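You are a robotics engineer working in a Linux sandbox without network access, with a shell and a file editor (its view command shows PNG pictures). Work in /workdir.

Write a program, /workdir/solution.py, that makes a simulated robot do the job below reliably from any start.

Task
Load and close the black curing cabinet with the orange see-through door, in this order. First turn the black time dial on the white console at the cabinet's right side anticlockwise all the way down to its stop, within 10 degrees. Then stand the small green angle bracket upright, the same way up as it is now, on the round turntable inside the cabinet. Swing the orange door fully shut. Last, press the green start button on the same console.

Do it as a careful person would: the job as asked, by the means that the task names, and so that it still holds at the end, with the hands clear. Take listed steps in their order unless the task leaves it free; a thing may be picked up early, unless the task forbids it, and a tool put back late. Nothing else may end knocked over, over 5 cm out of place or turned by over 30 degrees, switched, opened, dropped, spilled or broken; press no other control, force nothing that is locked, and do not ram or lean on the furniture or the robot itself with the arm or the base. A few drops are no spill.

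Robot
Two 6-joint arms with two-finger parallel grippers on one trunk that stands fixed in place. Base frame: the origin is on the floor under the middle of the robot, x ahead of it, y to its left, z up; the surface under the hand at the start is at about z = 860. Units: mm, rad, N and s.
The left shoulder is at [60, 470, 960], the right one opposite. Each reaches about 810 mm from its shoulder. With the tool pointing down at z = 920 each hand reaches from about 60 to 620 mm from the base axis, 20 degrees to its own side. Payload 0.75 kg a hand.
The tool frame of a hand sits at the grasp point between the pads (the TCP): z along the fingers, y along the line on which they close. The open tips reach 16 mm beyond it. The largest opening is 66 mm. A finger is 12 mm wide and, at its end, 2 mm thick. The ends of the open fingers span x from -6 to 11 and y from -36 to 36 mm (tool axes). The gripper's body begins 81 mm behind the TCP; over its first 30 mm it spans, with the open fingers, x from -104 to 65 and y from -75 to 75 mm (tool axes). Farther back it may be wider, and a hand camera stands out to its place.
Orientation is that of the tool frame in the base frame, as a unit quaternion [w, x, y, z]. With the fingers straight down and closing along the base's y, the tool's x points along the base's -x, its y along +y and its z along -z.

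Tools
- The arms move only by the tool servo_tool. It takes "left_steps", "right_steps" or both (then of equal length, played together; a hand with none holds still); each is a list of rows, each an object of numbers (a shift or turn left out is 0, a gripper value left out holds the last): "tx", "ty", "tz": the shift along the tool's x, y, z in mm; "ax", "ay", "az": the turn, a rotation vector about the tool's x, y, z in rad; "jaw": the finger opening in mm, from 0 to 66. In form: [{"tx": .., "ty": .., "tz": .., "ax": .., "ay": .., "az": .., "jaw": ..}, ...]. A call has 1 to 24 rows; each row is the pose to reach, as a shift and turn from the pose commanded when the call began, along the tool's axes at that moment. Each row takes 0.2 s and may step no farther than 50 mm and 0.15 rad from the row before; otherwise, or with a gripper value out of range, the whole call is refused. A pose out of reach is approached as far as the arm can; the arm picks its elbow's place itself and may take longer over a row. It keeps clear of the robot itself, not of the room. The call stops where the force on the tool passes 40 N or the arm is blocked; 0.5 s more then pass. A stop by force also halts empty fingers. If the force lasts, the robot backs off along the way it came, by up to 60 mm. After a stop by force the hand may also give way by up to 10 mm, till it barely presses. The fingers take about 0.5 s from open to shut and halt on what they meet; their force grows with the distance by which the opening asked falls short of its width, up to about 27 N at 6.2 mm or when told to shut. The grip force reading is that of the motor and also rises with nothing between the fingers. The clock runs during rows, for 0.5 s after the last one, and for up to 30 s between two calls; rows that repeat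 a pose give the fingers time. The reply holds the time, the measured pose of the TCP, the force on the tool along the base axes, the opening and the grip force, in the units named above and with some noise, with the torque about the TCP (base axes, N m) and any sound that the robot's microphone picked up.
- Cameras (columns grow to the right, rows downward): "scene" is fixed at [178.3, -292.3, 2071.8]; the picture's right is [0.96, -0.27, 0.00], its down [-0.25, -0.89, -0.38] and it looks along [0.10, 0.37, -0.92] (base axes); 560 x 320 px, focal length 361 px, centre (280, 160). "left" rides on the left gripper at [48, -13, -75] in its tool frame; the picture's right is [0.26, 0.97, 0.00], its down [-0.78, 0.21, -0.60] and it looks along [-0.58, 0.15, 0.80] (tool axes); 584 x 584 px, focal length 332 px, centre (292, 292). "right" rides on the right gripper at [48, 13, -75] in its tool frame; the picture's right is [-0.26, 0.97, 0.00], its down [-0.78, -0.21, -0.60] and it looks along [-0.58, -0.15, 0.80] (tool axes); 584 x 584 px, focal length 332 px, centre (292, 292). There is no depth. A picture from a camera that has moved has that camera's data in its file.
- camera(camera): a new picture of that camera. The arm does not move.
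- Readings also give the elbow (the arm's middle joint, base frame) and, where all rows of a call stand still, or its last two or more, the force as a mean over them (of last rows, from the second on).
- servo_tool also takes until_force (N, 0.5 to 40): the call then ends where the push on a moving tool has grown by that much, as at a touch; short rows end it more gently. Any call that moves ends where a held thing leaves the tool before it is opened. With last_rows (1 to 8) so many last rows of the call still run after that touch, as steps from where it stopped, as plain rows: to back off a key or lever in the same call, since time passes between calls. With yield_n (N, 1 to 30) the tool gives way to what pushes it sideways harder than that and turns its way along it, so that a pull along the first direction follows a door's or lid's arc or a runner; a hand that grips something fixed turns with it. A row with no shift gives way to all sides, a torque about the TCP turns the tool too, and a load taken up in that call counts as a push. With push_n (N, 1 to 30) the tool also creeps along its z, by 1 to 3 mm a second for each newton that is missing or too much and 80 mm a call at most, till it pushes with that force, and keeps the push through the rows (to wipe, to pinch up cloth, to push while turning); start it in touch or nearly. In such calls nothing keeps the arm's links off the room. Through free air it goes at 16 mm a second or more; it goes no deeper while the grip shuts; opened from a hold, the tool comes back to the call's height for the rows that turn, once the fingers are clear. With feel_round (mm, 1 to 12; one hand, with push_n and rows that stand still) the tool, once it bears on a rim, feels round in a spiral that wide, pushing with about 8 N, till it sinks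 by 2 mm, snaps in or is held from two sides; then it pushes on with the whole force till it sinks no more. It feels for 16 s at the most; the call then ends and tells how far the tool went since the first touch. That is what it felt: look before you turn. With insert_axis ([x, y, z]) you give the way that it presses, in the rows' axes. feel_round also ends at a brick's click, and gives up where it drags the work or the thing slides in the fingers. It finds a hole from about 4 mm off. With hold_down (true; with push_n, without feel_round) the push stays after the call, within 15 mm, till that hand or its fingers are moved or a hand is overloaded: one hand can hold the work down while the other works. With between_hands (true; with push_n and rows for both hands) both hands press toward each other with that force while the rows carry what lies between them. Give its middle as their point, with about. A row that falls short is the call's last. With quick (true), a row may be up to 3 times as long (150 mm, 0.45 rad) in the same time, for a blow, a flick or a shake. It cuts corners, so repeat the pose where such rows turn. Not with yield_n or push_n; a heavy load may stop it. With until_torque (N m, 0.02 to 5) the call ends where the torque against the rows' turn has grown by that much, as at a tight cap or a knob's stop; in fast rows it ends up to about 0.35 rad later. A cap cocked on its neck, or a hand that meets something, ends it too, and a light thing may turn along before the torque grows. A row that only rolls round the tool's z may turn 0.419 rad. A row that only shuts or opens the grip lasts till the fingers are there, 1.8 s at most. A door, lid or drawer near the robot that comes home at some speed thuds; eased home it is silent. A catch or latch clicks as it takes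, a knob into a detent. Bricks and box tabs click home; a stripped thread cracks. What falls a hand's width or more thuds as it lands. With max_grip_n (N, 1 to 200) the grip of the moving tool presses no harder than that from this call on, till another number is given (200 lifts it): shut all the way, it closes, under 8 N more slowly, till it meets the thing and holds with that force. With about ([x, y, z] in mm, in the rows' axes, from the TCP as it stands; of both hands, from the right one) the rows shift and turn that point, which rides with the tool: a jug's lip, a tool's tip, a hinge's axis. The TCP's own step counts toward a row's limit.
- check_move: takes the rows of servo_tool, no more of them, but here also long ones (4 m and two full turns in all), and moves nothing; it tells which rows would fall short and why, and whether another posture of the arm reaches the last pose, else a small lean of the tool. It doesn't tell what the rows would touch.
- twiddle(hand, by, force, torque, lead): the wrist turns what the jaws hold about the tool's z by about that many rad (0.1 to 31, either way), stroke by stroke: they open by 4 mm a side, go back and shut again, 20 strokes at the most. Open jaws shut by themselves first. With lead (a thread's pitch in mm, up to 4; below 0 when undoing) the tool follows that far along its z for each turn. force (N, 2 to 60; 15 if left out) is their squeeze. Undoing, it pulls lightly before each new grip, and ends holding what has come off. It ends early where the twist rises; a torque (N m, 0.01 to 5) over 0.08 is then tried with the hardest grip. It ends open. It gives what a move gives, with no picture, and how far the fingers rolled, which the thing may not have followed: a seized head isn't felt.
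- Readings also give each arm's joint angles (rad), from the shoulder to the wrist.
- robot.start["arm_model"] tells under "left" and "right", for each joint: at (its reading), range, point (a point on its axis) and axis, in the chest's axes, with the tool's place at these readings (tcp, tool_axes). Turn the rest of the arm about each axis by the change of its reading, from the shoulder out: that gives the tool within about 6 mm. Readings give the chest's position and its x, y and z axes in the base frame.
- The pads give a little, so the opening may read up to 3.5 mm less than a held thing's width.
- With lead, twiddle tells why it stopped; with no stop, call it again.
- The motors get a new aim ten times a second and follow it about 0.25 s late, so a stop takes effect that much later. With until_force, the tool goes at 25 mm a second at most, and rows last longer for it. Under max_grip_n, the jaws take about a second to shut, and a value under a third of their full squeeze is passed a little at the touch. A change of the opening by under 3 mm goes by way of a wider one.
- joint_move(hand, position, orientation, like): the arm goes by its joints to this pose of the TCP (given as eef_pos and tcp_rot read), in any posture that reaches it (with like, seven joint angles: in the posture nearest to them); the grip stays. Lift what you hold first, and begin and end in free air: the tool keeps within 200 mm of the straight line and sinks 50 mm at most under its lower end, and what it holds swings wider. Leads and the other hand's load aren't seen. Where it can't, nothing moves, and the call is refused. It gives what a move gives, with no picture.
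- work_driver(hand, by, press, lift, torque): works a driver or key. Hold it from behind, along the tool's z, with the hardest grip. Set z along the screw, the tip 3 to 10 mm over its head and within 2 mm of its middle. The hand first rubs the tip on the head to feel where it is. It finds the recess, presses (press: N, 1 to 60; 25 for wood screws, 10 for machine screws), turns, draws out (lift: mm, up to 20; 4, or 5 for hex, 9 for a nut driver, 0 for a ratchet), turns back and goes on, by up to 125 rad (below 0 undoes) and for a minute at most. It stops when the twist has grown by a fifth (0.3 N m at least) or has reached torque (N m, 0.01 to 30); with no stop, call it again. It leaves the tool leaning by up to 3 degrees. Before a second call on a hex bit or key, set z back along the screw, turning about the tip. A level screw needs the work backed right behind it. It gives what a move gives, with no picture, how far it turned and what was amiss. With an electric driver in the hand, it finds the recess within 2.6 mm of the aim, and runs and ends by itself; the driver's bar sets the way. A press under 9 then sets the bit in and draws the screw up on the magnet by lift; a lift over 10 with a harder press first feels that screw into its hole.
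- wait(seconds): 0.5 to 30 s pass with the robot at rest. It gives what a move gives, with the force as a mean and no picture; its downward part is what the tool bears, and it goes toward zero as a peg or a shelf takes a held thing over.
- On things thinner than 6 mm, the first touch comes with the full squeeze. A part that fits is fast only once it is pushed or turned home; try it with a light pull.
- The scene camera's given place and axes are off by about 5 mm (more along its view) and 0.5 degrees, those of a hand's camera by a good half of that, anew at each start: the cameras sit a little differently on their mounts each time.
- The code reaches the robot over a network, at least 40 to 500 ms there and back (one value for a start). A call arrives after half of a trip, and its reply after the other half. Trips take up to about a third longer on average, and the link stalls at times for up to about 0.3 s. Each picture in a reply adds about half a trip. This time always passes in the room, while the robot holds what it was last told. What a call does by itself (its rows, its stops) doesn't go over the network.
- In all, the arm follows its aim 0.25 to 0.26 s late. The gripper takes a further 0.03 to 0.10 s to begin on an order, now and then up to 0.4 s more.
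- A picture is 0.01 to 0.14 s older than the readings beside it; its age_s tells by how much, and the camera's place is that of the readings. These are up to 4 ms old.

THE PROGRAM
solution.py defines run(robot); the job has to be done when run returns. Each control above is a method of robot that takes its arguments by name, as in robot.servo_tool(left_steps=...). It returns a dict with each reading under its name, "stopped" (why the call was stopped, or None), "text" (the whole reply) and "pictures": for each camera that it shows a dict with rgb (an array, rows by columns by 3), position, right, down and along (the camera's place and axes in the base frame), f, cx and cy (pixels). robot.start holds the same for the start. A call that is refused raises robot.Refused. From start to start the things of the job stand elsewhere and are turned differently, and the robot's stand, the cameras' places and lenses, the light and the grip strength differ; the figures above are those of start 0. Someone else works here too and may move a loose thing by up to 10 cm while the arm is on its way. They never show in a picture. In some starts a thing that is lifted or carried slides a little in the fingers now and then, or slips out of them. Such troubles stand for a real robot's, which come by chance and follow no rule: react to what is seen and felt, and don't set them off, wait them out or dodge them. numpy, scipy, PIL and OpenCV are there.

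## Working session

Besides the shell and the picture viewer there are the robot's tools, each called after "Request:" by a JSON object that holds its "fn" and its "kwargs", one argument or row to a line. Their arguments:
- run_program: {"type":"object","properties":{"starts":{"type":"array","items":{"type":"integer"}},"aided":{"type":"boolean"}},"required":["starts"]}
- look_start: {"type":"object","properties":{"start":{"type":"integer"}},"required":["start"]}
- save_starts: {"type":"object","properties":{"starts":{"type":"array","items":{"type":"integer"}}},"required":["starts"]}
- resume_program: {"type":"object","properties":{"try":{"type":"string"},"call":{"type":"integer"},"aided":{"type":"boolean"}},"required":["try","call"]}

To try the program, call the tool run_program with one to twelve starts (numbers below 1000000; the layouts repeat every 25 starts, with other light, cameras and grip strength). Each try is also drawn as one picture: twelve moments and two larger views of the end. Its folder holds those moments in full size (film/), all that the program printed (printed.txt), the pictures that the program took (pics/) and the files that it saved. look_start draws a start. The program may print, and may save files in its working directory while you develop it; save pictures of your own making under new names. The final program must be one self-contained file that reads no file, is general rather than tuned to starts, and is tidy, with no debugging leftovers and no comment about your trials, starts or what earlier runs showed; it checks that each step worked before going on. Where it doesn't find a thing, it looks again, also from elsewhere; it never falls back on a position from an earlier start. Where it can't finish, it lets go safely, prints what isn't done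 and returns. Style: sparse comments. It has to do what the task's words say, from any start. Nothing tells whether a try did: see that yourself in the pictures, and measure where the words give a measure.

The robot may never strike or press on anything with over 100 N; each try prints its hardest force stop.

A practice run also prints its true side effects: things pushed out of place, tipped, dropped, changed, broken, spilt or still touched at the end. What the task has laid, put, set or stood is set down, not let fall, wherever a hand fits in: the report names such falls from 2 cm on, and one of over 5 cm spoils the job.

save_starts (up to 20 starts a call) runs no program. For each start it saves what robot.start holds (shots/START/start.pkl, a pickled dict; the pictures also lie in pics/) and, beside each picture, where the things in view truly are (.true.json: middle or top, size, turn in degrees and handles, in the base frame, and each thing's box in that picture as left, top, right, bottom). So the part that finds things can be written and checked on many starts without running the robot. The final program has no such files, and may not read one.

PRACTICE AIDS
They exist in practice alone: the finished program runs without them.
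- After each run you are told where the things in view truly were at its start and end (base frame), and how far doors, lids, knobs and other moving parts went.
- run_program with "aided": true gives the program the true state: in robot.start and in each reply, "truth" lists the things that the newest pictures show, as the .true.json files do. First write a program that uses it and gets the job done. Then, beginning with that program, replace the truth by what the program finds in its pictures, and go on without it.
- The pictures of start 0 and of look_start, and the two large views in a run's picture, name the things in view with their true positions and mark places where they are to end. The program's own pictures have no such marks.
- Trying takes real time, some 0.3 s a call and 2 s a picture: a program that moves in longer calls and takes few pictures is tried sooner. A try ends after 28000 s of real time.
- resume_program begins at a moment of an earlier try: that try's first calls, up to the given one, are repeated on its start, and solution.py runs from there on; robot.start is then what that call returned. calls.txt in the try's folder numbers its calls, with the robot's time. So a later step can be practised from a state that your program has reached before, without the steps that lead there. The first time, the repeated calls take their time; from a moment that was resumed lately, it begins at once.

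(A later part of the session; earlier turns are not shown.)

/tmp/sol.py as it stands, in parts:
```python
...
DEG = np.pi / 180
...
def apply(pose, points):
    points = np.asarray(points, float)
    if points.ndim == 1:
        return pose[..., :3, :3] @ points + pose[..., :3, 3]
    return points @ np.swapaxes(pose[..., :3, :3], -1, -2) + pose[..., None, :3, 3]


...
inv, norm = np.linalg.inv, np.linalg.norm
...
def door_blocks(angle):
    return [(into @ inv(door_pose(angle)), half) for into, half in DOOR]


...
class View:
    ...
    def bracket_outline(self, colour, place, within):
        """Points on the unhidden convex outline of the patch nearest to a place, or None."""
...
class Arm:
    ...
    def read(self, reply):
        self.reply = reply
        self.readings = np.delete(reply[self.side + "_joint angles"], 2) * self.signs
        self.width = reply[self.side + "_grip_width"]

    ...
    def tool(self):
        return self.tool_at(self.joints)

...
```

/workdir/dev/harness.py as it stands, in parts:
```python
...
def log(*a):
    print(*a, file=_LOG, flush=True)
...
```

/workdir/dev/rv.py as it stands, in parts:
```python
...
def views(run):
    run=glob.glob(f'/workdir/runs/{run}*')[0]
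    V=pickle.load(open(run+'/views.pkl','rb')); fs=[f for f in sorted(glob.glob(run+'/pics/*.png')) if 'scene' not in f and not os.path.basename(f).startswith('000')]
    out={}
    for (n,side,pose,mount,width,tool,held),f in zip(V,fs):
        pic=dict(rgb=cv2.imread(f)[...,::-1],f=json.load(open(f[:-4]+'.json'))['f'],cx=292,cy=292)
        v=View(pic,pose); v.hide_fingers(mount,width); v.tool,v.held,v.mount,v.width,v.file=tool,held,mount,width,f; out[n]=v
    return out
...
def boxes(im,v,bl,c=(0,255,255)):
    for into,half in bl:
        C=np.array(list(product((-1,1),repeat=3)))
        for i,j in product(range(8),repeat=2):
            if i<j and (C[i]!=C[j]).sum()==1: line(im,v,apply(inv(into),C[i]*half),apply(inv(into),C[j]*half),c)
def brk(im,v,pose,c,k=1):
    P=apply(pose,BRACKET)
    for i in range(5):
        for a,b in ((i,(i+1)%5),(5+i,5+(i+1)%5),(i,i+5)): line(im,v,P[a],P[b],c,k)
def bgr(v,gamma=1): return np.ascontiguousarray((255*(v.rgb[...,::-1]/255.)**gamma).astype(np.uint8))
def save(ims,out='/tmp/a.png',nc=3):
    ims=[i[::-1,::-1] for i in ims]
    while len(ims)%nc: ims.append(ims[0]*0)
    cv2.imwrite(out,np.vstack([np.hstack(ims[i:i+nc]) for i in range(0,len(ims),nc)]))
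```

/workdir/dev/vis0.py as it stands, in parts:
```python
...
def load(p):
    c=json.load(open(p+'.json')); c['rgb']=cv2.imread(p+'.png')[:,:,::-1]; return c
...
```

Request:
{"fn": "run_program", "kwargs": {
  "starts": [100,121,106,124,103,107,101,102]
}}

```text
start 100: the program ran to its end; ended at 304 s after 180 calls; force stops 1, the hardest at 40 N; side effects: none; picture: runs/011_start100/film.png
truly, at the start (base frame, mm): curing cabinet time dial middle [534.0, 40.0, 925.0], turned to 100.0 degrees (shut 0.0, open 100.0); resin bracket middle [455.0, -194.0, 878.0], turned -143.0 degrees; curing cabinet turntable plate top [630.0, 260.0, 882.0], turned -90.0 degrees; curing cabinet door middle [386.0, 396.0, 991.0], turned to 100.0 degrees (shut 0.0, open 105.0); resin bracket middle [395.0, 353.0, 878.0], turned -95.0 degrees; silicone mould middle [400.0, -530.0, 879.0], turned -90.0 degrees; vacuum chamber pump switch middle [513.0, -525.0, 925.0], turned to -0.0 degrees (shut 0.0, open 44.0); silicone mould middle [400.0, -640.0, 879.0], turned -85.0 degrees; vacuum chamber vent dial middle [555.0, -433.0, 931.0], turned to 90.0 degrees (shut 0.0, open 90.0); resin bracket middle [395.0, 533.0, 878.0], turned -88.0 degrees; curing cabinet turntable middle [630.0, 260.0, 878.0], turned to 0.0 degrees (shut 0.0, open 360.0); vacuum chamber lid middle [621.0, -320.0, 977.0], turned to -0.0 degrees (shut 0.0, open 92.0); filament dryer heat dial middle [541.0, 600.0, 921.0], turned to -0.0 degrees (shut 0.0, open 100.0)
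truly, at the end (base frame, mm): curing cabinet time dial middle [534.0, 40.0, 925.0], turned to -0.0 degrees (shut 0.0, open 100.0); curing cabinet door middle [386.0, 396.0, 991.0], turned to 100.0 degrees (shut 0.0, open 105.0); resin bracket middle [395.0, 533.0, 878.0], turned -88.0 degrees; silicone mould middle [400.0, -530.0, 879.0], turned -90.0 degrees; resin bracket middle [395.0, 353.0, 878.0], turned -95.0 degrees; vacuum chamber pump switch middle [513.0, -525.0, 925.0], turned to -0.0 degrees (shut 0.0, open 44.0); silicone mould middle [400.0, -640.0, 879.0], turned -85.0 degrees; filament dryer heat dial middle [541.0, 600.0, 921.0], turned to -0.0 degrees (shut 0.0, open 100.0); vacuum chamber vent dial middle [555.0, -433.0, 931.0], turned to 90.0 degrees (shut 0.0, open 90.0)
truly, parts that move: curing cabinet time dial turns from 0 (shut) to 100 (open) degrees: 100 at the start, -0 to 100 on the way, -0 at the end; curing cabinet door turns from 0 (shut) to 105 (open) degrees: 100 at the start, 100 to 100 on the way, 100 at the end; vacuum chamber pump switch turns from 0 (shut) to 44 (open) degrees: -0 at the start, -0 to -0 on the way, -0 at the end; vacuum chamber vent dial turns from 0 (shut) to 90 (open) degrees: 90 at the start, 90 to 90 on the way, 90 at the end; curing cabinet turntable turns from 0 (shut) to 360 (open) degrees: 0 at the start, -5.7 to 0 on the way, -3.6 at the end; vacuum chamber lid turns from 0 (shut) to 92 (open) degrees: -0 at the start, -0 to -0 on the way, -0 at the end; filament dryer heat dial turns from 0 (shut) to 100 (open) degrees: -0 at the start, -0 to -0 on the way, -0 at the end; curing cabinet start button slides from 0 (shut) to 3 (open) mm: -0 at the start, -0 to -0 on the way, -0 at the end
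Trying again: the left arm stopped: stopped in row 10 (left hand): the arm was blocked (forearm on something outside); the commanded pose is now the measured one.
Trying again: the grasp missed.
Trying again: the grasp missed.
Trying again: the grasp missed.
Trying again: the grasp missed.
Trying again: the grasp missed.
Giving up: the left arm stopped: stopped in row 4 (left hand): the force on the tool passed its limit at 40 N (the readings are from after the stop); the commanded pose is now the measured one. Not done: shut the door; put back what stood in the door's way; press start.

start 121: the program ran to its end; ended at 311 s after 195 calls; force stops 0; side effects: none; picture: runs/011_start121/film.png
truly, at the start (base frame, mm): curing cabinet time dial middle [634.0, -60.0, 925.0], turned to 100.0 degrees (shut 0.0, open 100.0); resin bracket middle [547.0, -330.0, 878.0], turned 142.0 degrees; curing cabinet turntable plate top [730.0, 160.0, 882.0], turned -90.0 degrees; curing cabinet door middle [486.0, 296.0, 991.0], turned to 100.0 degrees (shut 0.0, open 105.0); curing cabinet start button middle [638.0, -127.0, 921.0], slid to -0.0 (shut 0.0, open 3.0); silicone mould middle [500.0, -740.0, 879.0], turned -85.0 degrees; silicone mould middle [500.0, -630.0, 879.0], turned -90.0 degrees; vacuum chamber pump switch middle [613.0, -625.0, 925.0], turned to -0.0 degrees (shut 0.0, open 44.0); resin bracket middle [495.0, 244.0, 878.0], turned -95.0 degrees; motor mount middle [495.0, -970.0, 870.0], turned -94.0 degrees; vacuum chamber vent dial middle [655.0, -533.0, 931.0], turned to 90.0 degrees (shut 0.0, open 90.0); curing cabinet power switch middle [636.0, 7.0, 931.0], turned to 44.0 degrees (shut 0.0, open 44.0)
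truly, at the end (base frame, mm): curing cabinet time dial middle [634.0, -60.0, 925.0], turned to -0.0 degrees (shut 0.0, open 100.0); curing cabinet door middle [609.0, 156.0, 991.0], turned to -0.0 degrees (shut 0.0, open 105.0); curing cabinet start button middle [638.0, -127.0, 921.0], slid to -0.0 (shut 0.0, open 3.0); resin bracket middle [495.0, 424.0, 878.0], turned -88.0 degrees; silicone mould middle [500.0, -630.0, 879.0], turned -90.0 degrees
truly, parts that move: curing cabinet time dial turns from 0 (shut) to 100 (open) degrees: 100 at the start, -0 to 100 on the way, -0 at the end; curing cabinet door turns from 0 (shut) to 105 (open) degrees: 100 at the start, -0 to 100 on the way, -0 at the end; curing cabinet start button slides from 0 (shut) to 3 (open) mm: -0 at the start, -0 to 3 on the way, -0 at the end; vacuum chamber pump switch turns from 0 (shut) to 44 (open) degrees: -0 at the start, -0 to -0 on the way, -0 at the end; vacuum chamber vent dial turns from 0 (shut) to 90 (open) degrees: 90 at the start, 90 to 90 on the way, 90 at the end; curing cabinet power switch turns from 0 (shut) to 44 (open) degrees: 44 at the start, 44 to 44 on the way, 44 at the end; vacuum chamber lid turns from 0 (shut) to 92 (open) degrees: -0 at the start, -0 to -0 on the way, -0 at the end; curing cabinet turntable turns from 0 (shut) to 360 (open) degrees: 0 at the start, 0 to 151.1 on the way, 151.1 at the end
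Trying again: the left arm cannot reach there.
Trying again: the bracket is not in the hand.

start 106: the program ran to its end; ended at 179 s after 88 calls; force stops 0; side effects: none; picture: runs/011_start106/film.png
truly, at the start (base frame, mm): curing cabinet time dial middle [584.0, -360.0, 925.0], turned to 100.0 degrees (shut 0.0, open 100.0); resin bracket middle [507.0, -515.0, 878.0], turned -120.0 degrees; curing cabinet door middle [436.0, -4.0, 991.0], turned to 100.0 degrees (shut 0.0, open 105.0); curing cabinet start button middle [588.0, -427.0, 921.0], slid to -0.0 (shut 0.0, open 3.0); filament spool middle [455.0, 520.0, 885.0], turned -90.0 degrees; curing cabinet power switch middle [586.0, -293.0, 931.0], turned to 44.0 degrees (shut 0.0, open 44.0); filament printer stop button middle [557.0, 667.0, 927.0], slid to -0.0 (shut 0.0, open 3.0); resin bracket middle [445.0, 209.0, 878.0], turned -88.0 degrees; filament dryer lid middle [677.0, 415.0, 951.0], turned to -0.0 degrees (shut 0.0, open 92.0)
truly, at the end (base frame, mm): curing cabinet time dial middle [584.0, -360.0, 925.0], turned to -0.0 degrees (shut 0.0, open 100.0); curing cabinet door middle [559.0, -144.0, 991.0], turned to -0.0 degrees (shut 0.0, open 105.0); curing cabinet start button middle [588.0, -427.0, 921.0], slid to -0.0 (shut 0.0, open 3.0); filament spool middle [455.0, 520.0, 885.0], turned -90.0 degrees
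truly, parts that move: curing cabinet time dial turns from 0 (shut) to 100 (open) degrees: 100 at the start, -0 to 100 on the way, -0 at the end; curing cabinet door turns from 0 (shut) to 105 (open) degrees: 100 at the start, -0 to 100 on the way, -0 at the end; curing cabinet start button slides from 0 (shut) to 3 (open) mm: -0 at the start, -0 to 3 on the way, -0 at the end; curing cabinet power switch turns from 0 (shut) to 44 (open) degrees: 44 at the start, 44 to 44 on the way, 44 at the end; filament printer stop button slides from 0 (shut) to 3 (open) mm: -0 at the start, -0 to -0 on the way, -0 at the end; filament dryer lid turns from 0 (shut) to 92 (open) degrees: -0 at the start, -0 to -0 on the way, -0 at the end; curing cabinet turntable turns from 0 (shut) to 360 (open) degrees: 0 at the start, 0 to 153.3 on the way, 153.3 at the end; vacuum chamber lid turns from 0 (shut) to 92 (open) degrees: -0 at the start, -0 to -0 on the way, -0 at the end

start 124: the program ran to its end; ended at 7 s after 5 calls; force stops 0; side effects: none; picture: runs/011_start124/film.png
truly, at the start (base frame, mm): curing cabinet time dial middle [534.0, -260.0, 925.0], turned to 100.0 degrees (shut 0.0, open 100.0); resin bracket middle [381.0, -329.0, 878.0], turned 114.0 degrees; curing cabinet turntable plate top [630.0, -40.0, 882.0], turned -90.0 degrees; curing cabinet door middle [386.0, 96.0, 991.0], turned to 100.0 degrees (shut 0.0, open 105.0); curing cabinet start button middle [538.0, -327.0, 921.0], slid to -0.0 (shut 0.0, open 3.0); resin bracket middle [395.0, -12.0, 878.0], turned -95.0 degrees; resin bracket middle [395.0, 168.0, 878.0], turned -88.0 degrees; filament dryer start button middle [544.0, 233.0, 917.0], slid to -0.0 (shut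 0.0, open 3.0); filament dryer heat dial middle [541.0, 300.0, 921.0], turned to -0.0 degrees (shut 0.0, open 100.0); curing cabinet turntable middle [630.0, -40.0, 878.0], turned to 0.0 degrees (shut 0.0, open 360.0); vacuum chamber lid middle [621.0, -620.0, 977.0], turned to -0.0 degrees (shut 0.0, open 92.0)
truly, at the end (base frame, mm): curing cabinet time dial middle [534.0, -260.0, 925.0], turned to 100.0 degrees (shut 0.0, open 100.0); resin bracket middle [381.0, -329.0, 878.0], turned 114.0 degrees; curing cabinet turntable plate top [630.0, -40.0, 882.0], turned -90.0 degrees; curing cabinet door middle [386.0, 96.0, 991.0], turned to 100.0 degrees (shut 0.0, open 105.0); curing cabinet start button middle [538.0, -327.0, 921.0], slid to -0.0 (shut 0.0, open 3.0); resin bracket middle [395.0, -12.0, 878.0], turned -95.0 degrees; resin bracket middle [395.0, 168.0, 878.0], turned -88.0 degrees; filament dryer start button middle [544.0, 233.0, 917.0], slid to -0.0 (shut 0.0, open 3.0); filament dryer heat dial middle [541.0, 300.0, 921.0], turned to -0.0 degrees (shut 0.0, open 100.0)
truly, parts that move: curing cabinet time dial turns from 0 (shut) to 100 (open) degrees: 100 at the start, 100 to 100 on the way, 100 at the end; curing cabinet door turns from 0 (shut) to 105 (open) degrees: 100 at the start, 100 to 100 on the way, 100 at the end; curing cabinet start button slides from 0 (shut) to 3 (open) mm: -0 at the start, -0 to -0 on the way, -0 at the end; filament dryer start button slides from 0 (shut) to 3 (open) mm: -0 at the start, -0 to -0 on the way, -0 at the end; filament dryer heat dial turns from 0 (shut) to 100 (open) degrees: -0 at the start, -0 to -0 on the way, -0 at the end; curing cabinet turntable turns from 0 (shut) to 360 (open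) degrees: 0 at the start, 0 to 0 on the way, 0 at the end; vacuum chamber lid turns from 0 (shut) to 92 (open) degrees: -0 at the start, -0 to -0 on the way, -0 at the end
Giving up: the left arm cannot reach there. Not done: find the console; turn the dial down; stand the green bracket on the turntable; shut the door; put back what stood in the door's way; press start.

start 103: the program ran to its end; ended at 227 s after 125 calls; force stops 0; side effects: none; picture: runs/011_start103/film.png
truly, at the start (base frame, mm): curing cabinet time dial middle [484.0, -10.0, 925.0], turned to 100.0 degrees (shut 0.0, open 100.0); resin bracket middle [351.0, 1.0, 878.0], turned 42.0 degrees; curing cabinet turntable plate top [580.0, 210.0, 882.0], turned -90.0 degrees; curing cabinet door middle [336.0, 346.0, 991.0], turned to 100.0 degrees (shut 0.0, open 105.0); curing cabinet start button middle [488.0, -77.0, 921.0], slid to -0.0 (shut 0.0, open 3.0); vacuum chamber pump switch middle [463.0, -575.0, 925.0], turned to -0.0 degrees (shut 0.0, open 44.0); silicone mould middle [350.0, -690.0, 879.0], turned -85.0 degrees; silicone mould middle [350.0, -580.0, 879.0], turned -90.0 degrees; vacuum chamber vent dial middle [505.0, -483.0, 931.0], turned to 90.0 degrees (shut 0.0, open 90.0); insert press lever middle [505.0, -923.0, 1118.0], turned to -0.0 degrees (shut 0.0, open 72.0); motor mount middle [345.0, -920.0, 870.0], turned -94.0 degrees; vacuum chamber lid middle [571.0, -370.0, 977.0], turned to -0.0 degrees (shut 0.0, open 92.0); curing cabinet turntable middle [580.0, 210.0, 878.0], turned to 0.0 degrees (shut 0.0, open 360.0); filament dryer start button middle [494.0, 483.0, 917.0], slid to -0.0 (shut 0.0, open 3.0); resin bracket middle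 [345.0, 527.0, 878.0], turned -95.0 degrees; vacuum chamber cord middle [756.0, -583.0, 871.0]
truly, at the end (base frame, mm): curing cabinet time dial middle [484.0, -10.0, 925.0], turned to -0.0 degrees (shut 0.0, open 100.0); curing cabinet door middle [459.0, 206.0, 991.0], turned to -0.0 degrees (shut 0.0, open 105.0); curing cabinet start button middle [488.0, -77.0, 921.0], slid to -0.0 (shut 0.0, open 3.0); resin bracket middle [345.0, 527.0, 878.0], turned -95.0 degrees; silicone mould middle [350.0, -580.0, 879.0], turned -90.0 degrees; vacuum chamber pump switch middle [463.0, -575.0, 925.0], turned to -0.0 degrees (shut 0.0, open 44.0); filament dryer start button middle [494.0, 483.0, 917.0], slid to -0.0 (shut 0.0, open 3.0); filament dryer heat dial middle [491.0, 550.0, 921.0], turned to -0.0 degrees (shut 0.0, open 100.0); vacuum chamber vent dial middle [505.0, -483.0, 931.0], turned to 90.0 degrees (shut 0.0, open 90.0); filament dryer power switch middle [484.0, 617.0, 920.0], turned to -0.0 degrees (shut 0.0, open 44.0); silicone mould middle [350.0, -690.0, 879.0], turned -85.0 degrees; vacuum chamber lid middle [571.0, -370.0, 977.0], turned to -0.0 degrees (shut 0.0, open 92.0)
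truly, parts that move: curing cabinet time dial turns from 0 (shut) to 100 (open) degrees: 100 at the start, -0 to 100 on the way, -0 at the end; curing cabinet door turns from 0 (shut) to 105 (open) degrees: 100 at the start, -0 to 100 on the way, -0 at the end; curing cabinet start button slides from 0 (shut) to 3 (open) mm: -0 at the start, -0 to 2.8 on the way, -0 at the end; vacuum chamber pump switch turns from 0 (shut) to 44 (open) degrees: -0 at the start, -0 to -0 on the way, -0 at the end; vacuum chamber vent dial turns from 0 (shut) to 90 (open) degrees: 90 at the start, 90 to 90 on the way, 90 at the end; insert press lever turns from 0 (shut) to 72 (open) degrees: -0 at the start, -0 to -0 on the way, -0 at the end; vacuum chamber lid turns from 0 (shut) to 92 (open) degrees: -0 at the start, -0 to -0 on the way, -0 at the end; curing cabinet turntable turns from 0 (shut) to 360 (open) degrees: 0 at the start, 0 to 161.4 on the way, 161.4 at the end

start 107: the program ran to its end; ended at 58 s after 34 calls; force stops 0; side effects: none; picture: runs/011_start107/film.png
truly, at the start (base frame, mm): curing cabinet time dial middle [484.0, -10.0, 925.0], turned to 100.0 degrees (shut 0.0, open 100.0); resin bracket middle [311.0, -47.0, 878.0], turned -97.0 degrees; curing cabinet turntable plate top [580.0, 210.0, 882.0], turned -90.0 degrees; curing cabinet door middle [336.0, 346.0, 991.0], turned to 100.0 degrees (shut 0.0, open 105.0); vacuum chamber pump switch middle [463.0, -575.0, 925.0], turned to -0.0 degrees (shut 0.0, open 44.0); silicone mould middle [350.0, -690.0, 879.0], turned -85.0 degrees; silicone mould middle [350.0, -580.0, 879.0], turned -90.0 degrees; insert press lever middle [505.0, -923.0, 1118.0], turned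 to -0.0 degrees (shut 0.0, open 72.0); motor mount middle [345.0, -920.0, 870.0], turned -94.0 degrees; resin bracket middle [345.0, 470.0, 878.0], turned -95.0 degrees; vacuum chamber lid middle [571.0, -370.0, 977.0], turned to -0.0 degrees (shut 0.0, open 92.0); curing cabinet turntable middle [580.0, 210.0, 878.0], turned to 0.0 degrees (shut 0.0, open 360.0); filament dryer start button middle [494.0, 483.0, 917.0], slid to -0.0 (shut 0.0, open 3.0); filament dryer heat dial middle [491.0, 550.0, 921.0], turned to -0.0 degrees (shut 0.0, open 100.0); vacuum chamber cord middle [756.0, -583.0, 871.0]
truly, at the end (base frame, mm): curing cabinet time dial middle [484.0, -10.0, 925.0], turned to -0.0 degrees (shut 0.0, open 100.0); resin bracket middle [311.0, -47.0, 878.0], turned -97.0 degrees; curing cabinet door middle [336.0, 346.0, 991.0], turned to 100.0 degrees (shut 0.0, open 105.0); curing cabinet start button middle [488.0, -77.0, 921.0], slid to -0.0 (shut 0.0, open 3.0); resin bracket middle [345.0, 470.0, 878.0], turned -95.0 degrees; silicone mould middle [350.0, -580.0, 879.0], turned -90.0 degrees; vacuum chamber pump switch middle [463.0, -575.0, 925.0], turned to -0.0 degrees (shut 0.0, open 44.0); vacuum chamber vent dial middle [505.0, -483.0, 931.0], turned to 90.0 degrees (shut 0.0, open 90.0); filament dryer start button middle [494.0, 483.0, 917.0], slid to -0.0 (shut 0.0, open 3.0); filament dryer heat dial middle [491.0, 550.0, 921.0], turned to -0.0 degrees (shut 0.0, open 100.0); vacuum chamber lid middle [571.0, -370.0, 977.0], turned to -0.0 degrees (shut 0.0, open 92.0); silicone mould middle [350.0, -690.0, 879.0], turned -85.0 degrees
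truly, parts that move: curing cabinet time dial turns from 0 (shut) to 100 (open) degrees: 100 at the start, -0 to 100 on the way, -0 at the end; curing cabinet door turns from 0 (shut) to 105 (open) degrees: 100 at the start, 100 to 100 on the way, 100 at the end; vacuum chamber pump switch turns from 0 (shut) to 44 (open) degrees: -0 at the start, -0 to -0 on the way, -0 at the end; insert press lever turns from 0 (shut) to 72 (open) degrees: -0 at the start, -0 to -0 on the way, -0 at the end; vacuum chamber lid turns from 0 (shut) to 92 (open) degrees: -0 at the start, -0 to -0 on the way, -0 at the end; curing cabinet turntable turns from 0 (shut) to 360 (open) degrees: 0 at the start, 0 to 0 on the way, 0 at the end; filament dryer start button slides from 0 (shut) to 3 (open) mm: -0 at the start, -0 to -0 on the way, -0 at the end; filament dryer heat dial turns from 0 (shut) to 100 (open) degrees: -0 at the start, -0 to -0 on the way, -0 at the end
Giving up: the door was not found. Not done: stand the green bracket on the turntable; shut the door; put back what stood in the door's way; press start.

start 101: the program ran to its end; ended at 223 s after 124 calls; force stops 0; side effects: none; picture: runs/011_start101/film.png
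truly, at the start (base frame, mm): curing cabinet time dial middle [534.0, -260.0, 925.0], turned to 100.0 degrees (shut 0.0, open 100.0); resin bracket middle [439.0, -224.0, 878.0], turned -24.0 degrees; curing cabinet door middle [386.0, 96.0, 991.0], turned to 100.0 degrees (shut 0.0, open 105.0); curing cabinet start button middle [538.0, -327.0, 921.0], slid to -0.0 (shut 0.0, open 3.0); resin bracket middle [427.0, 350.0, 878.0], turned -88.0 degrees; filament spool middle [405.0, 620.0, 885.0], turned -90.0 degrees; filament dryer lid middle [627.0, 515.0, 951.0], turned to -0.0 degrees (shut 0.0, open 92.0); filament dryer heat dial middle [541.0, 300.0, 921.0], turned to -0.0 degrees (shut 0.0, open 100.0); filament dryer start button middle [544.0, 233.0, 917.0], slid to -0.0 (shut 0.0, open 3.0); filament printer stop button middle [507.0, 767.0, 927.0], slid to -0.0 (shut 0.0, open 3.0); resin bracket middle [427.0, 170.0, 878.0], turned -95.0 degrees; curing cabinet turntable middle [630.0, -40.0, 878.0], turned to 0.0 degrees (shut 0.0, open 360.0); vacuum chamber lid middle [621.0, -620.0, 977.0], turned to -0.0 degrees (shut 0.0, open 92.0)
truly, at the end (base frame, mm): curing cabinet time dial middle [534.0, -260.0, 925.0], turned to -0.0 degrees (shut 0.0, open 100.0); curing cabinet door middle [509.0, -44.0, 991.0], turned to -0.0 degrees (shut 0.0, open 105.0); filament spool middle [405.0, 620.0, 885.0], turned -90.0 degrees; resin bracket middle [427.0, 350.0, 878.0], turned -88.0 degrees; filament dryer heat dial middle [541.0, 300.0, 921.0], turned to -0.0 degrees (shut 0.0, open 100.0)
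truly, parts that move: curing cabinet time dial turns from 0 (shut) to 100 (open) degrees: 100 at the start, -0 to 100 on the way, -0 at the end; curing cabinet door turns from 0 (shut) to 105 (open) degrees: 100 at the start, -0 to 100 on the way, -0 at the end; curing cabinet start button slides from 0 (shut) to 3 (open) mm: -0 at the start, -0 to 3 on the way, -0 at the end; filament dryer lid turns from 0 (shut) to 92 (open) degrees: -0 at the start, -0 to -0 on the way, -0 at the end; filament dryer heat dial turns from 0 (shut) to 100 (open) degrees: -0 at the start, -0 to -0 on the way, -0 at the end; filament dryer start button slides from 0 (shut) to 3 (open) mm: -0 at the start, -0 to -0 on the way, -0 at the end; filament printer stop button slides from 0 (shut) to 3 (open) mm: -0 at the start, -0 to -0 on the way, -0 at the end; curing cabinet turntable turns from 0 (shut) to 360 (open) degrees: 0 at the start, -1.1 to 154.7 on the way, 154.7 at the end

start 102: the program ran to its end; ended at 193 s after 117 calls; force stops 0; side effects: none; picture: runs/011_start102/film.png
truly, at the start (base frame, mm): curing cabinet time dial middle [484.0, -310.0, 925.0], turned to 100.0 degrees (shut 0.0, open 100.0); resin bracket middle [288.0, -285.0, 878.0], turned 157.0 degrees; curing cabinet door middle [336.0, 46.0, 991.0], turned to 100.0 degrees (shut 0.0, open 105.0); curing cabinet start button middle [488.0, -377.0, 921.0], slid to -0.0 (shut 0.0, open 3.0); filament dryer lid middle [577.0, 465.0, 951.0], turned to -0.0 degrees (shut 0.0, open 92.0); filament spool middle [355.0, 570.0, 885.0], turned -90.0 degrees; filament dryer power switch middle [484.0, 317.0, 920.0], turned to -0.0 degrees (shut 0.0, open 44.0); curing cabinet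 power switch middle [486.0, -243.0, 931.0], turned to 44.0 degrees (shut 0.0, open 44.0); resin bracket middle [446.0, 300.0, 878.0], turned -88.0 degrees; filament dryer heat dial middle [491.0, 250.0, 921.0], turned to -0.0 degrees (shut 0.0, open 100.0); filament printer stop button middle [457.0, 717.0, 927.0], slid to -0.0 (shut 0.0, open 3.0); vacuum chamber lid middle [571.0, -670.0, 977.0], turned to -0.0 degrees (shut 0.0, open 92.0); filament printer start button middle [457.0, 780.0, 927.0], slid to -0.0 (shut 0.0, open 3.0); vacuum chamber vent dial middle [505.0, -783.0, 931.0], turned to 90.0 degrees (shut 0.0, open 90.0); filament printer power switch middle [447.0, 842.0, 926.0], turned to -0.0 degrees (shut 0.0, open 44.0); resin bracket middle [446.0, 120.0, 878.0], turned -95.0 degrees
truly, at the end (base frame, mm): curing cabinet time dial middle [484.0, -310.0, 925.0], turned to -0.0 degrees (shut 0.0, open 100.0); curing cabinet door middle [459.0, -94.0, 991.0], turned to -0.0 degrees (shut 0.0, open 105.0); curing cabinet start button middle [488.0, -377.0, 921.0], slid to -0.0 (shut 0.0, open 3.0); filament spool middle [355.0, 570.0, 885.0], turned -90.0 degrees; filament dryer power switch middle [484.0, 317.0, 920.0], turned to -0.0 degrees (shut 0.0, open 44.0); filament dryer lid middle [577.0, 465.0, 951.0], turned to -0.0 degrees (shut 0.0, open 92.0); filament printer stop button middle [457.0, 717.0, 927.0], slid to -0.0 (shut 0.0, open 3.0); resin bracket middle [446.0, 300.0, 878.0], turned -88.0 degrees; filament dryer heat dial middle [491.0, 250.0, 921.0], turned to -0.0 degrees (shut 0.0, open 100.0)
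truly, parts that move: curing cabinet time dial turns from 0 (shut) to 100 (open) degrees: 100 at the start, -0 to 100 on the way, -0 at the end; curing cabinet door turns from 0 (shut) to 105 (open) degrees: 100 at the start, -0 to 100 on the way, -0 at the end; curing cabinet start button slides from 0 (shut) to 3 (open) mm: -0 at the start, -0 to 3 on the way, -0 at the end; filament dryer lid turns from 0 (shut) to 92 (open) degrees: -0 at the start, -0 to -0 on the way, -0 at the end; filament dryer power switch turns from 0 (shut) to 44 (open) degrees: -0 at the start, -0 to -0 on the way, -0 at the end; curing cabinet power switch turns from 0 (shut) to 44 (open) degrees: 44 at the start, 44 to 44 on the way, 44 at the end; filament dryer heat dial turns from 0 (shut) to 100 (open) degrees: -0 at the start, -0 to -0 on the way, -0 at the end; filament printer stop button slides from 0 (shut) to 3 (open) mm: -0 at the start, -0 to -0 on the way, -0 at the end
```

```bash
cd /workdir; python dev/sum.py 011; grep -n "forearm" -B12 -A6 runs/011_start100/log.txt | head -40 | cut -c1-200; cat runs/011_start124/log.txt | cut -c1-200; tail -14 runs/011_start107/log.txt | cut -c1-200
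```

```text
011_start100 {'l': ['536.8', '33.1', '858.1', '0.82'], 'r': ['551.9', '39.9', '861.4', '0.87']} Fmax32 
   | dial49.7 w9.2 dial-49.2 | door99.0 (-146,312 h-5 m0.54) (-88,-232 h-52 m0.18) 
   Pr16.6 grasp[2] goal[-140. -60. 0.] h-30.0 (-88,-233 h-53 m0.40) 
   Pr16.6 grasp[2] goal[-140. -60. 0.] h-30.0 (-88,-234 h-53 m0.14) (-88,-234 h-53 m0.11) w49.0 H0.29/1.2 (-141,-60 h-30 m0.14) 
   Pl16.6 grasp[0] goal[ 76. 220. 22.] h0.0 (-138,-57 h-29 m0.19) (-138,-57 h-29 m0.16) w49.4 H2.01/14.7 
   !follow: Trouble the left arm stopped: stopped in row 10 (left hand): the arm was blocked (forearm on something outside); the comm (89,217 h1 m0.52) | door97.0 (-144,311 h-5 m0.53) (-144,311 h-5 m0.50) 
   Pl19.9 grasp[9] goal[-143.8 245.8 0. ] h-4.9 (-146,315 h-4 m0.43) (-146,314 h-3 m0.42) w42.7 (-146,311 h-5 m0.58) 
   Pl20.0 grasp[9] goal[-145.8 245.9 0. ] h-4.6 (-146,315 h-4 m0.44) (-146,314 h-3 m0.45) w45.0 (-146,311 h-5 m0.55) 
   Pl19.8 grasp[9] goal[-146.2 246. 0. ] h-5.2 (-146,315 h-4 m0.43) (-146,315 h-3 m0.47) w40.8 (-146,311 h-5 m0.53) 
   Pl20.0 grasp[9] goal[-145.7 245.8 0. ] h-4.8 (-146,316 h-4 m0.44) (-146,315 h-3 m0.48) w40.2 (-146,311 h-5 m0.57) 
   Pl20.0 grasp[9] goal[-146.1 245.8 0. ] h-4.8 (-146,316 h-4 m0.43) (-146,315 h-3 m0.46) w43.4 
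   !shut_door: Trouble the left arm stopped: stopped in row 4 (left hand): the force on the tool passed its limit at 40 N (the readin
011_start101 {'r': ['542.2', '-267.9', '856.4', '0.82']} Fmax33 
   | dial50.0 w8.9 dial-49.5 | door101.5 (-104,37 h66 m0.33) 
   Pr16.6 grasp[0] goal[-140. 10. 0.] h90.0 (-103,38 h66 m0.24) (-103,37 h66 m0.26) w48.6 H0.94/3.1 (-133,17 h85 m0.12) 
   Pr13.8 grasp[5] goal[ 58. 234. 22.] h-170.0 (-134,16 h83 m0.48) (-133,16 h84 m0.37) w49.2 H0.37/1.4 (61,230 h-172 m0.48) | door101.5 dial-49.4 door14.5 door0.0 dial-50.1 c0.15 | | 
   !follow: Trouble the right arm stopped: stopped in row 3 (right hand): the force on the tool changed by as much as was asked; the  dial-49.0 c0.42 |
011_start102 {'r': ['491.1', '-317.2', '859.2', '0.73']} Fmax33 
   | dial49.9 w27.9 dial50.6 w8.9 dial-48.6 | door101.5 (-204,26 h-113 m0.40) 
   Pr16.6 grasp[3] goal[-140. 65. 0.] h-90.0 (-202,28 h-114 m0.34) (-202,28 h-114 m0.27) w49.3 H0.31/0.9 (-138,65 h-90 m0.29) 
   Pr16.6 grasp[0] goal[ 76. 220. 22.] h0.0 (-138,62 h-90 m0.34) (-138,63 h-90 m0.28) w49.0 H0.30/2.9 (80,220 h-4 m0.57) | door101.5 dial-49.9 door17.5 door0.0 dial-50.1 c0.16 | | 
   !follow: Trouble the right arm stopped: stopped in row 7 (right hand): the force on the tool changed by as much as was asked; the  dial-49.4 c0.47 |
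011_start103 {'r': ['502.6', '-11.5', '859.7', '0.92'], 'l': ['484.7', '-15.4', '858.8', '0.95']} Fmax33 
   | dial50.5 w9.2 dial-49.3 | door105.5 (-142,10 h133 m0.49) 
   Pl9.6 grasp[5] goal[ 64. 220. 22.] h170.0 (-142,11 h133 m0.33) 
   Pr12.6 grasp[1] goal[-140. -60. 0.] h120.0 (-142,11 h132 m0.48) (-142,10 h133 m0.40) w49.1 H0.18/1.2 (-141,-61 h120 m0.50) 
   Pl12.6 grasp[5] goal[ 64. 220. 22.] h180.0 (-140,-59 h120 m0.19) (-139,-59 h120 m0.17) w49.0 H0.16/1.0 (64,216 h-168 m0.56) | door99.0 dial-49.3 door0.0 dial-49.5 c0.18 | | 
   !follow: Trouble the right arm stopped: stopped in row 11 (right hand): the force on the tool changed by as much as was asked; the dial-49.3 c0.44 |
011_start106 {'r': ['583.4', '-355.6', '857.1', '0.95']} Fmax35 
   | dial50.4 w8.9 dial-49.4 | door101.0 (-85,-155 h-30 m0.38) 
   Pr16.6 grasp[0] goal[ 76. 220. 22.] h0.0 (-84,-156 h-30 m0.24) (-84,-156 h-30 m0.23) w49.0 H0.18/0.4 (76,220 h1 m0.28) | door99.0 dial-49.8 door52.0 door0.0 dial-50.0 c0.21 | | 
   !follow: Trouble the right arm stopped: stopped in row 11 (right hand): the force on the tool changed by as much as was asked; the dial-49.2 c0.44 |
011_start107 {'r': ['497.8', '-12.7', '858.1', '0.93']} Fmax32 
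   | dial50.0 w8.6 dial-49.1 | 
   !measure_door: Trouble the door was not found 
   !load_bracket: Trouble the door was not found
011_start121 {'r': ['636.5', '-58.7', '857.9', '0.98'], 'l': ['643.4', '-58.8', '858.', '0.88']} Fmax37 
   | dial48.9 w9.1 dial-49.9 | door101.5 (-151,296 h-3 m0.40) (-95,-271 h-129 m0.34) 
   Pr11.4 grasp[5] goal[-140. 130. 0.] h-150.0 (-95,-270 h-128 m0.32) (-95,-271 h-129 m0.23) w49.0 H0.35/2.7 (-140,127 h-150 m0.23) 
   Pl11.4 grasp[4] goal[ 58. 206. 22.] h180.0 (-141,128 h-151 m0.25) 
   Pl11.6 grasp[4] goal[ 58. 206. 22.] h180.0 (-141,127 h-150 m0.17) (-142,127 h-150 m0.19) w49.2 H0.29/1.4 (59,204 h-179 m0.34) | door101.5 (-145,307 h-6 m0.47) (-145,306 h-6 m0.46) 
   Pl20.0 grasp[16] goal[-145.3 241.3 0. ] h-5.5 (-147,305 h-4 m0.36) (-148,305 h-5 m0.30) w35.4 (-145,245 h-5 m0.38) 
   Pl20.0 grasp[0] goal[-140. 65. 0.] h0.0 (-148,242 h-5 m0.20) (-148,242 h-5 m0.25) w49.4 H0.38/0.4 (-141,64 h0 m0.19) dial-49.2 door0.0 dial-49.2 c0.2 | (-139,66 h0 m0.28) 
   Pl17.4 grasp[1] goal[-147.5 304.8 0. ] h-5.1 (-140,64 h0 m0.18) (-140,64 h1 m0.37) w49.3 
   !check_hold: Trouble the bracket is not in the hand (-141,303 h-6 m0.38) | 
   !follow: Trouble the right arm stopped: stopped in row 10 (right hand): the force on the tool changed by as much as was asked; the dial-50.0 c0.21 |
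011_start124 {} Fmax29 
   
   !find_console: Trouble the left arm cannot reach there
96-follow [0.0s] #72 l t125.4 tcp[-159.  -43.   48.] e[ 1.1  1.9 -2.1] 0.4d F[ 2 -1  4] w65.9 q[-114   49  162   98   54 -137]  
97-follow [0.0s] #73 l t126.7 tcp[-160.  -47.   59.] e[ 0.3 -2.1  8.7] 0.9d F[ 4 -6 -7] w65.9 q[-114   48  161   98   55 -137]  
98-follow [0.0s] #74 l t127.7 tcp[-159.  -45.   51.] e[1.3 0.3 0.4] 0.2d F[ 1 -2  5] w65.9 q[-114   49  162   98   54 -137]  
99-view [0.1s] #75 left share0.93 dm[-1.6 -0.3  2. ]
100-find_bracket [0.2s] green [-137.7  -57.2    0.4] h-28.7 tilt0.0 miss0.16
101-follow [0.0s] #76 l t129.3 tcp[-152.  -49.   39.] e[-0.9  1.  -2.1] 0.4d F[-6 14  3] w65.9 q[-113   53  158   99   54 -137]  
102-follow [0.0s] #77 l t130.3 tcp[-151.  -50.   43.] e[ 0.  -0.1  1.7] 0.3d F[-1  0 -9] w65.9 q[-113   52  158   98   54 -136]  
103-follow [0.0s] #78 l t131.8 tcp[-133.  -59.   23.] e[0.7 0.3 0.1] 0.7d F[-8 13  4] w65.9 q[-110   60  151   98   51 -137]  
104-grip [0.0s] #79 l 0 -> 49.4 F26.7
105-follow [0.0s] #80 l t139.1 tcp[ 81. 219.  58.] e[-1.  -0.5 -1.4] 0.5d F[-14   7   1] w49.4 q[ -48   52  153   83   48 -112]  
106-view [0.0s] #81 left share0.93 dm[-1.6 -0.3  2. ]
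107-check_hold [0.0s] 2.005970907712182 [ 60.5 221.4  31.3] h-1.0 tilt14.7
108:  !follow: Trouble the left arm stopped: stopped in row 10 (left hand): the arm was blocked (forearm on something outside); the commanded pose is now the measured one
109-resync [0.0s] left
110-follow [0.0s] #84 l t144.1 tcp[ 96. 216.  49.] e[0.5 0.6 4.9] 0.3d F[-1  0  9] w49.4 q[-45  62 129  41  69 -70] T 
111-view [0.1s] #86 left share0.93 dm[-1.6 -0.3  2. ]
112:follow [0.0s] #87 l t147.3 tcp[ 95. 217.  50.] e[-0.4 -1.9 -0.1] 0.3d F[10 -4 -6] w66.1 q[-45  62 129  41  69 -69]  ['the left forearm leant on something, up to 5 N']
113:follow [0.0s] #88 l t149.1 tcp[ 51. 219.  51.] e[0.5 1.9 0.4] 0.6d F[14 -8 -4] w66.1 q[-49  49 152  51  63 -83]  ['the left forearm leant on something, up to 7 N']
114-grip [0.0s] #89 l 66.0 -> 66.1 F0.1
115-follow [0.0s] #90 l t153.2 tcp[-101.  225.  239.] e[-1.2 -1.1 -1.1] 0.3d F[ 1 -2 -7] w66.1 q[-63  -6 161  28 114 -58]  
116-view [0.1s] #91 left share0.93 dm[-1.6 -0.3  2. ]
117-find_bracket [0.1s] green [ 88.8 216.7  22.1] h1.0 tilt0.0 miss0.52
118-load_bracket [6.2s] DONE #91
119-follow [0.0s] #92 l t157.5 tcp[-209.  467.  362.] e[-0.  -0.3  0.9] 0.2d F[ 2  0 -8] w66.1 q[ 31 -18 124 -30 207 145]  
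resync [0.0s] right
follow [0.0s] #2 r t2.5 tcp[ 331. -313.  336.] e[-0.8  0.2  1.1] 0.1d F[-10  -8 -14] w65.7 q[ 52  -5 116   0 204  52]  
  !find_console: Trouble the left arm cannot reach there
follow [0.0s] #3 r t4.7 tcp[ 251. -471.  355.] e[ 1.3 -1.  -1.5] 0.3d F[ 7  2 12] w65.7 q[ -1 -50 150   0 200  -1]  
resync [0.0s] left
follow [0.0s] #5 l t7.2 tcp[268.  74. 302.] e[  18.2 -396.3  -54.7] 8.4d F[ 12 -22  14] w66.0 q[-109   53   42    0  220 -109]  
view [0.1s] #26 right share0.93 dm[ 0.2 -2.4  0.4]
learn [0.1s] True cab[497.8 -12.7 858.1] h-0.1 tilt0.0 off[ 0.4 -0.2  0.4 -2.  -1.7 -1.9] res[-0.9 -0.2  0.1]
read_console [0.2s] -49.1 hidden0.03
turn_dial [1.2s] DONE #26
follow [0.0s] #27 r t49.9 tcp[-245. -457.  358.] e[2.5 0.7 0.2] 0.7d F[ 8  1 12] w66.1 q[  1 -49 150   0 200  -1]  
follow [0.0s] #28 l t52.1 tcp[-244.  371.  364.] e[-1.3 -1.2  4.7] 1.1d F[ -7   4 -11] w66.1 q[-41 -46 147 -13 188  40]  
view [0.1s] #29 left share0.82 dm[ 2.   2.8 -1.3]
follow [0.0s] #30 l t53.8 tcp[-208.  297.  322.] e[-1.6 -0.7  0.6] 0.3d F[ 9 -6 11] w66.1 q[-70 -48 171   4 139  -7]  
view [0.1s] #31 left share0.87 dm[ 1.9  2.8 -1.3]
follow [0.0s] #32 l t55.8 tcp[-243.  442.  359.] e[-0.4 -0.8  0.2] 0.4d F[ 2 -1 -9] w66.1 q[  0 -49 151 -22 196  84]  
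view [0.1s] #33 left share0.87 dm[ 1.9  2.8 -1.3]
  !measure_door: Trouble the door was not found
  !load_bracket: Trouble the door was not found
follow [0.0s] #34 l t58.5 tcp[-250.  481.  357.] e[-0.6 -0.8 -0.6] 0.4d F[ 3  1 -8] w66.1 q[ -1 -50 150   0 200   0]  
```

View /workdir/runs/011_start100/film.png

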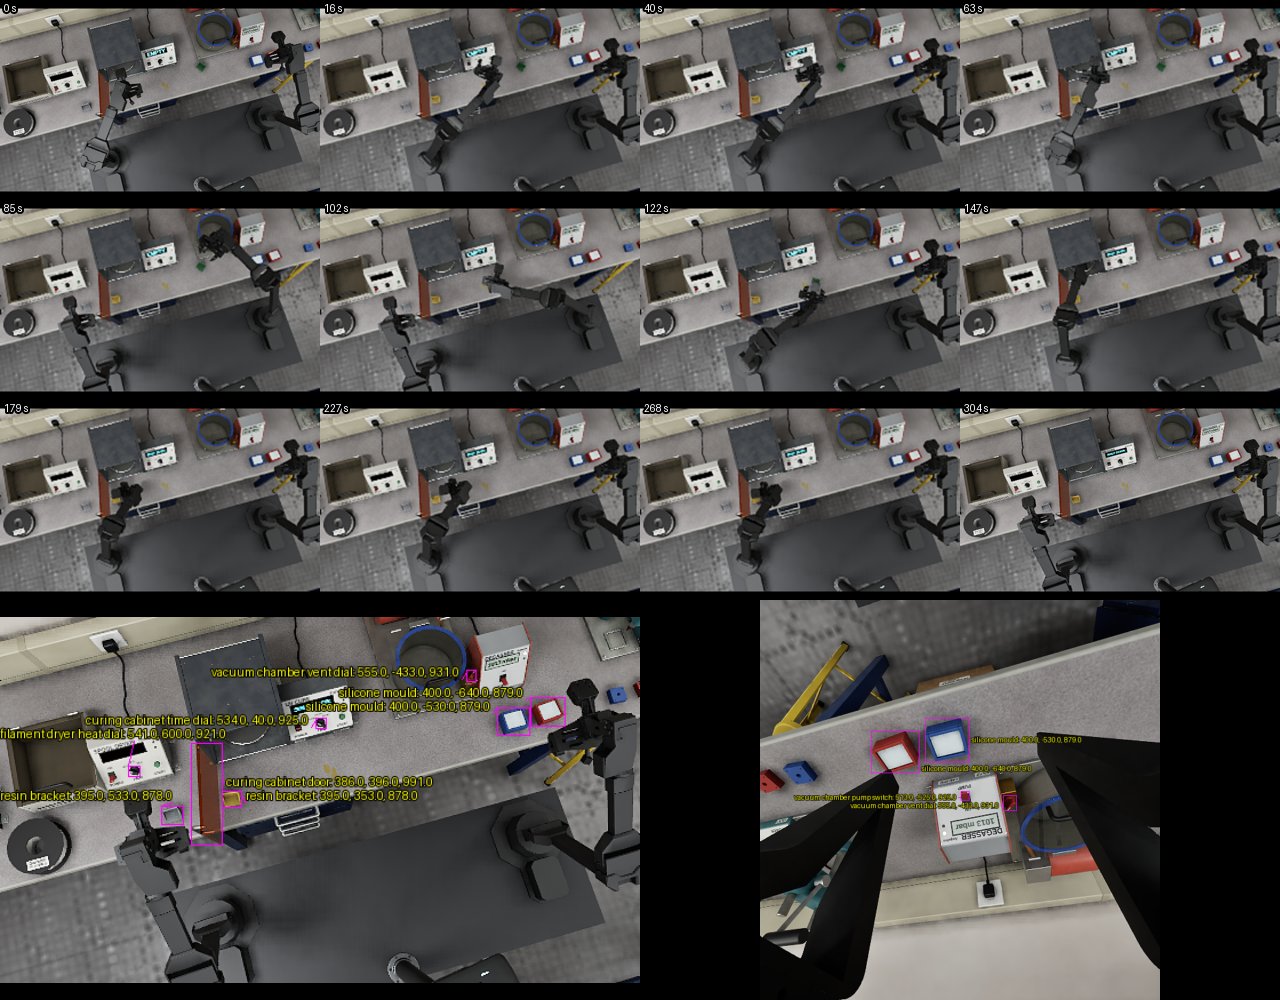

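```bash
cd /workdir; cat > /tmp/t2.py <<'E'
import sys; sys.path.insert(0,'dev')
from rv import *
ims=[]
def holds(run):
    L=open(glob.glob(f'runs/{run}*')[0]+'/log.txt').read().split('\n')
    return [int(L[i-1].split()[2][1:]) for i,l in enumerate(L) if 'check_hold' in l]
for run,k,c in (('011_start100',1,'green'),('011_start121',3,'yellow'),('011_start101',0,'green')):
    v=views(run)[holds(run)[k]]; im=bgr(v,.7); e=v.tool@inv(v.held); brk(im,v,e,(0,0,255))
    p=v.bracket_outline(c,apply(e,(0,0,16)),45)
    if p is not None:
        for q in p: cv2.circle(im,tuple(q.round().astype(int).tolist()),2,(255,0,255),-1)
    ims.append(im)
V=views('011_start107')
for n in (29,31,33):
    im=bgr(V[n]); boxes(im,V[n],door_blocks(100*DEG)); ims.append(im)
save(ims); 
import pickle
for s in range(25):
    d=pickle.load(open(f'shots/{s}/start.pkl','rb'))
    if s in (24,11,13): print(s,np.array(d['left_joint angles'])*100,d['left_eef_pos'])
E
python /tmp/t2.py; tail -12 runs/011_start100/log.txt | cut -c1-200; grep -n "dial50.6\|grip" -B3 runs/011_start102/log.txt | head -12 | cut -c1-200; grep -n "cannot reach" -B6 -A4 runs/011_start121/log.txt | cut -c1-200
```

```text
11 [ -0.2  -5.9   0.  148.5   0.  172.4  -0.3] [396.5, 470.5, 1106.3]
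13 [ -0.2  -5.9   0.  148.9   0.2 172.3  -0.3] [396.6, 470.4, 1105.6]
24 [  0.2  -4.4   0.  139.6  -0.2 180.1   0.2] [397.1, 469.4, 1127.6]
view [0.1s] #170 left share0.93 dm[-1.6 -0.3  2. ]
find_bracket [0.1s] yellow [-145.8  314.8    1.2] h-3.4 tilt0.0 miss0.46
follow [0.0s] #171 l t284.3 tcp[-147.  288.   37.] e[ 0.3  0.4 -1.9] 0.5d F[ 1 -2  5] w55.8 q[ -72   44  172   57  152 -242]  
follow [0.0s] #172 l t285.2 tcp[-148.  288.   37.] e[-0.1  0.7 -1.4] 0.2d F[ 12 -10  -4] w55.8 q[ -72   43  173   57  151 -242]  
follow [0.0s] #173 l t286.8 tcp[-145.  303.   22.] e[ 1.7 -2.6  2.2] 0.4d F[  5 -12  13] w56.3 q[ -69   44  178   59  145 -244]  
follow [0.0s] #174 l t287.8 tcp[-145.  303.   22.] e[ 1.5 -2.8  2.5] 0.9d F[ 10 -16  15] w55.9 q[ -70   43  179   60  144 -244]  
follow [0.0s] #175 l t288.7 tcp[-145.  303.   22.] e[ 1.2 -2.6  2.3] 0.9d F[  4 -12  13] w55.8 q[ -70   43  179   60  144 -244]  
follow [0.0s] #176 l t289.6 tcp[-145.  303.   22.] e[ 1.2 -2.6  2.3] 0.9d F[  6 -14  15] w55.6 q[ -70   43  179   60  144 -244]  
grip [0.0s] #177 l 0 -> 43.4 F6.1
  !shut_door: Trouble the left arm stopped: stopped in row 4 (left hand): the force on the tool passed its limit at 40 N (the readings are from after the stop); the commanded pose is now the measured 
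resync [0.0s] left
follow [0.0s] #180 l t303.9 tcp[-288.  438.  355.] e[ 0.8  2.3 -3. ] 1.1d F[ 8 -2 11] w65.4 q[  1 -50 151   0 200  -1]  
27-follow [0.0s] #19 r t28.3 tcp[-31.  -2.  93.] e[2.2 0.9 1.9] 0.5d F[-11  -5   3] w33.8 q[  54   -2  223 -117   43  240]  
28-follow [0.0s] #20 r t29.2 tcp[-32.  -3.  89.] e[ 0.7 -0.3 -1.3] 0.3d F[11  8 -4] w33.8 q[  54   -2  224 -119   42  241]  
29-follow [0.0s] #21 r t30.4 tcp[-19.  -3.  78.] e[ 0.8 -0.7 -0.9] 0.5d F[-12  -4   3] w33.8 q[  51    4  221 -126   39  248]  
30:grip [0.0s] #22 r 0 -> 27.9 F32.7
31:grip [0.0s] #23 r 34 -> 33.7 F0.0
--
37-follow [0.0s] #27 r t40.0 tcp[-46.  -1. 101.] e[ 0.1  1.5 -1.1] 0.5d F[-1  2  6] w33.7 q[  57   -9  226 -110   46  234]  
38-follow [0.0s] #28 r t41.0 tcp[-33.  -3.  92.] e[ 0.4 -0.4  1.2] 0.3d F[-12  -4   3] w33.7 q[  54   -4  224 -117   43  241]  
39-follow [0.0s] #29 r t42.3 tcp[-19.  -2.  80.] e[0.3 0.6 0.9] 0.4d F[-12  -4   3] w33.7 q[  52    3  222 -126   40  249]  
40:grip [0.0s] #30 r 0 -> 8.9 F33.0
41-follow [0.0s] #31 r t48.9 tcp[-18.   4.  80.] e[1.5 1.1 1. ] 2.4d F[-6 -4  0] w9.2 q[  54    4  219 -122   42   67] T ['heard: click, click']
42:grip [0.0s] #32 r 34 -> 33.7 F0.0
```

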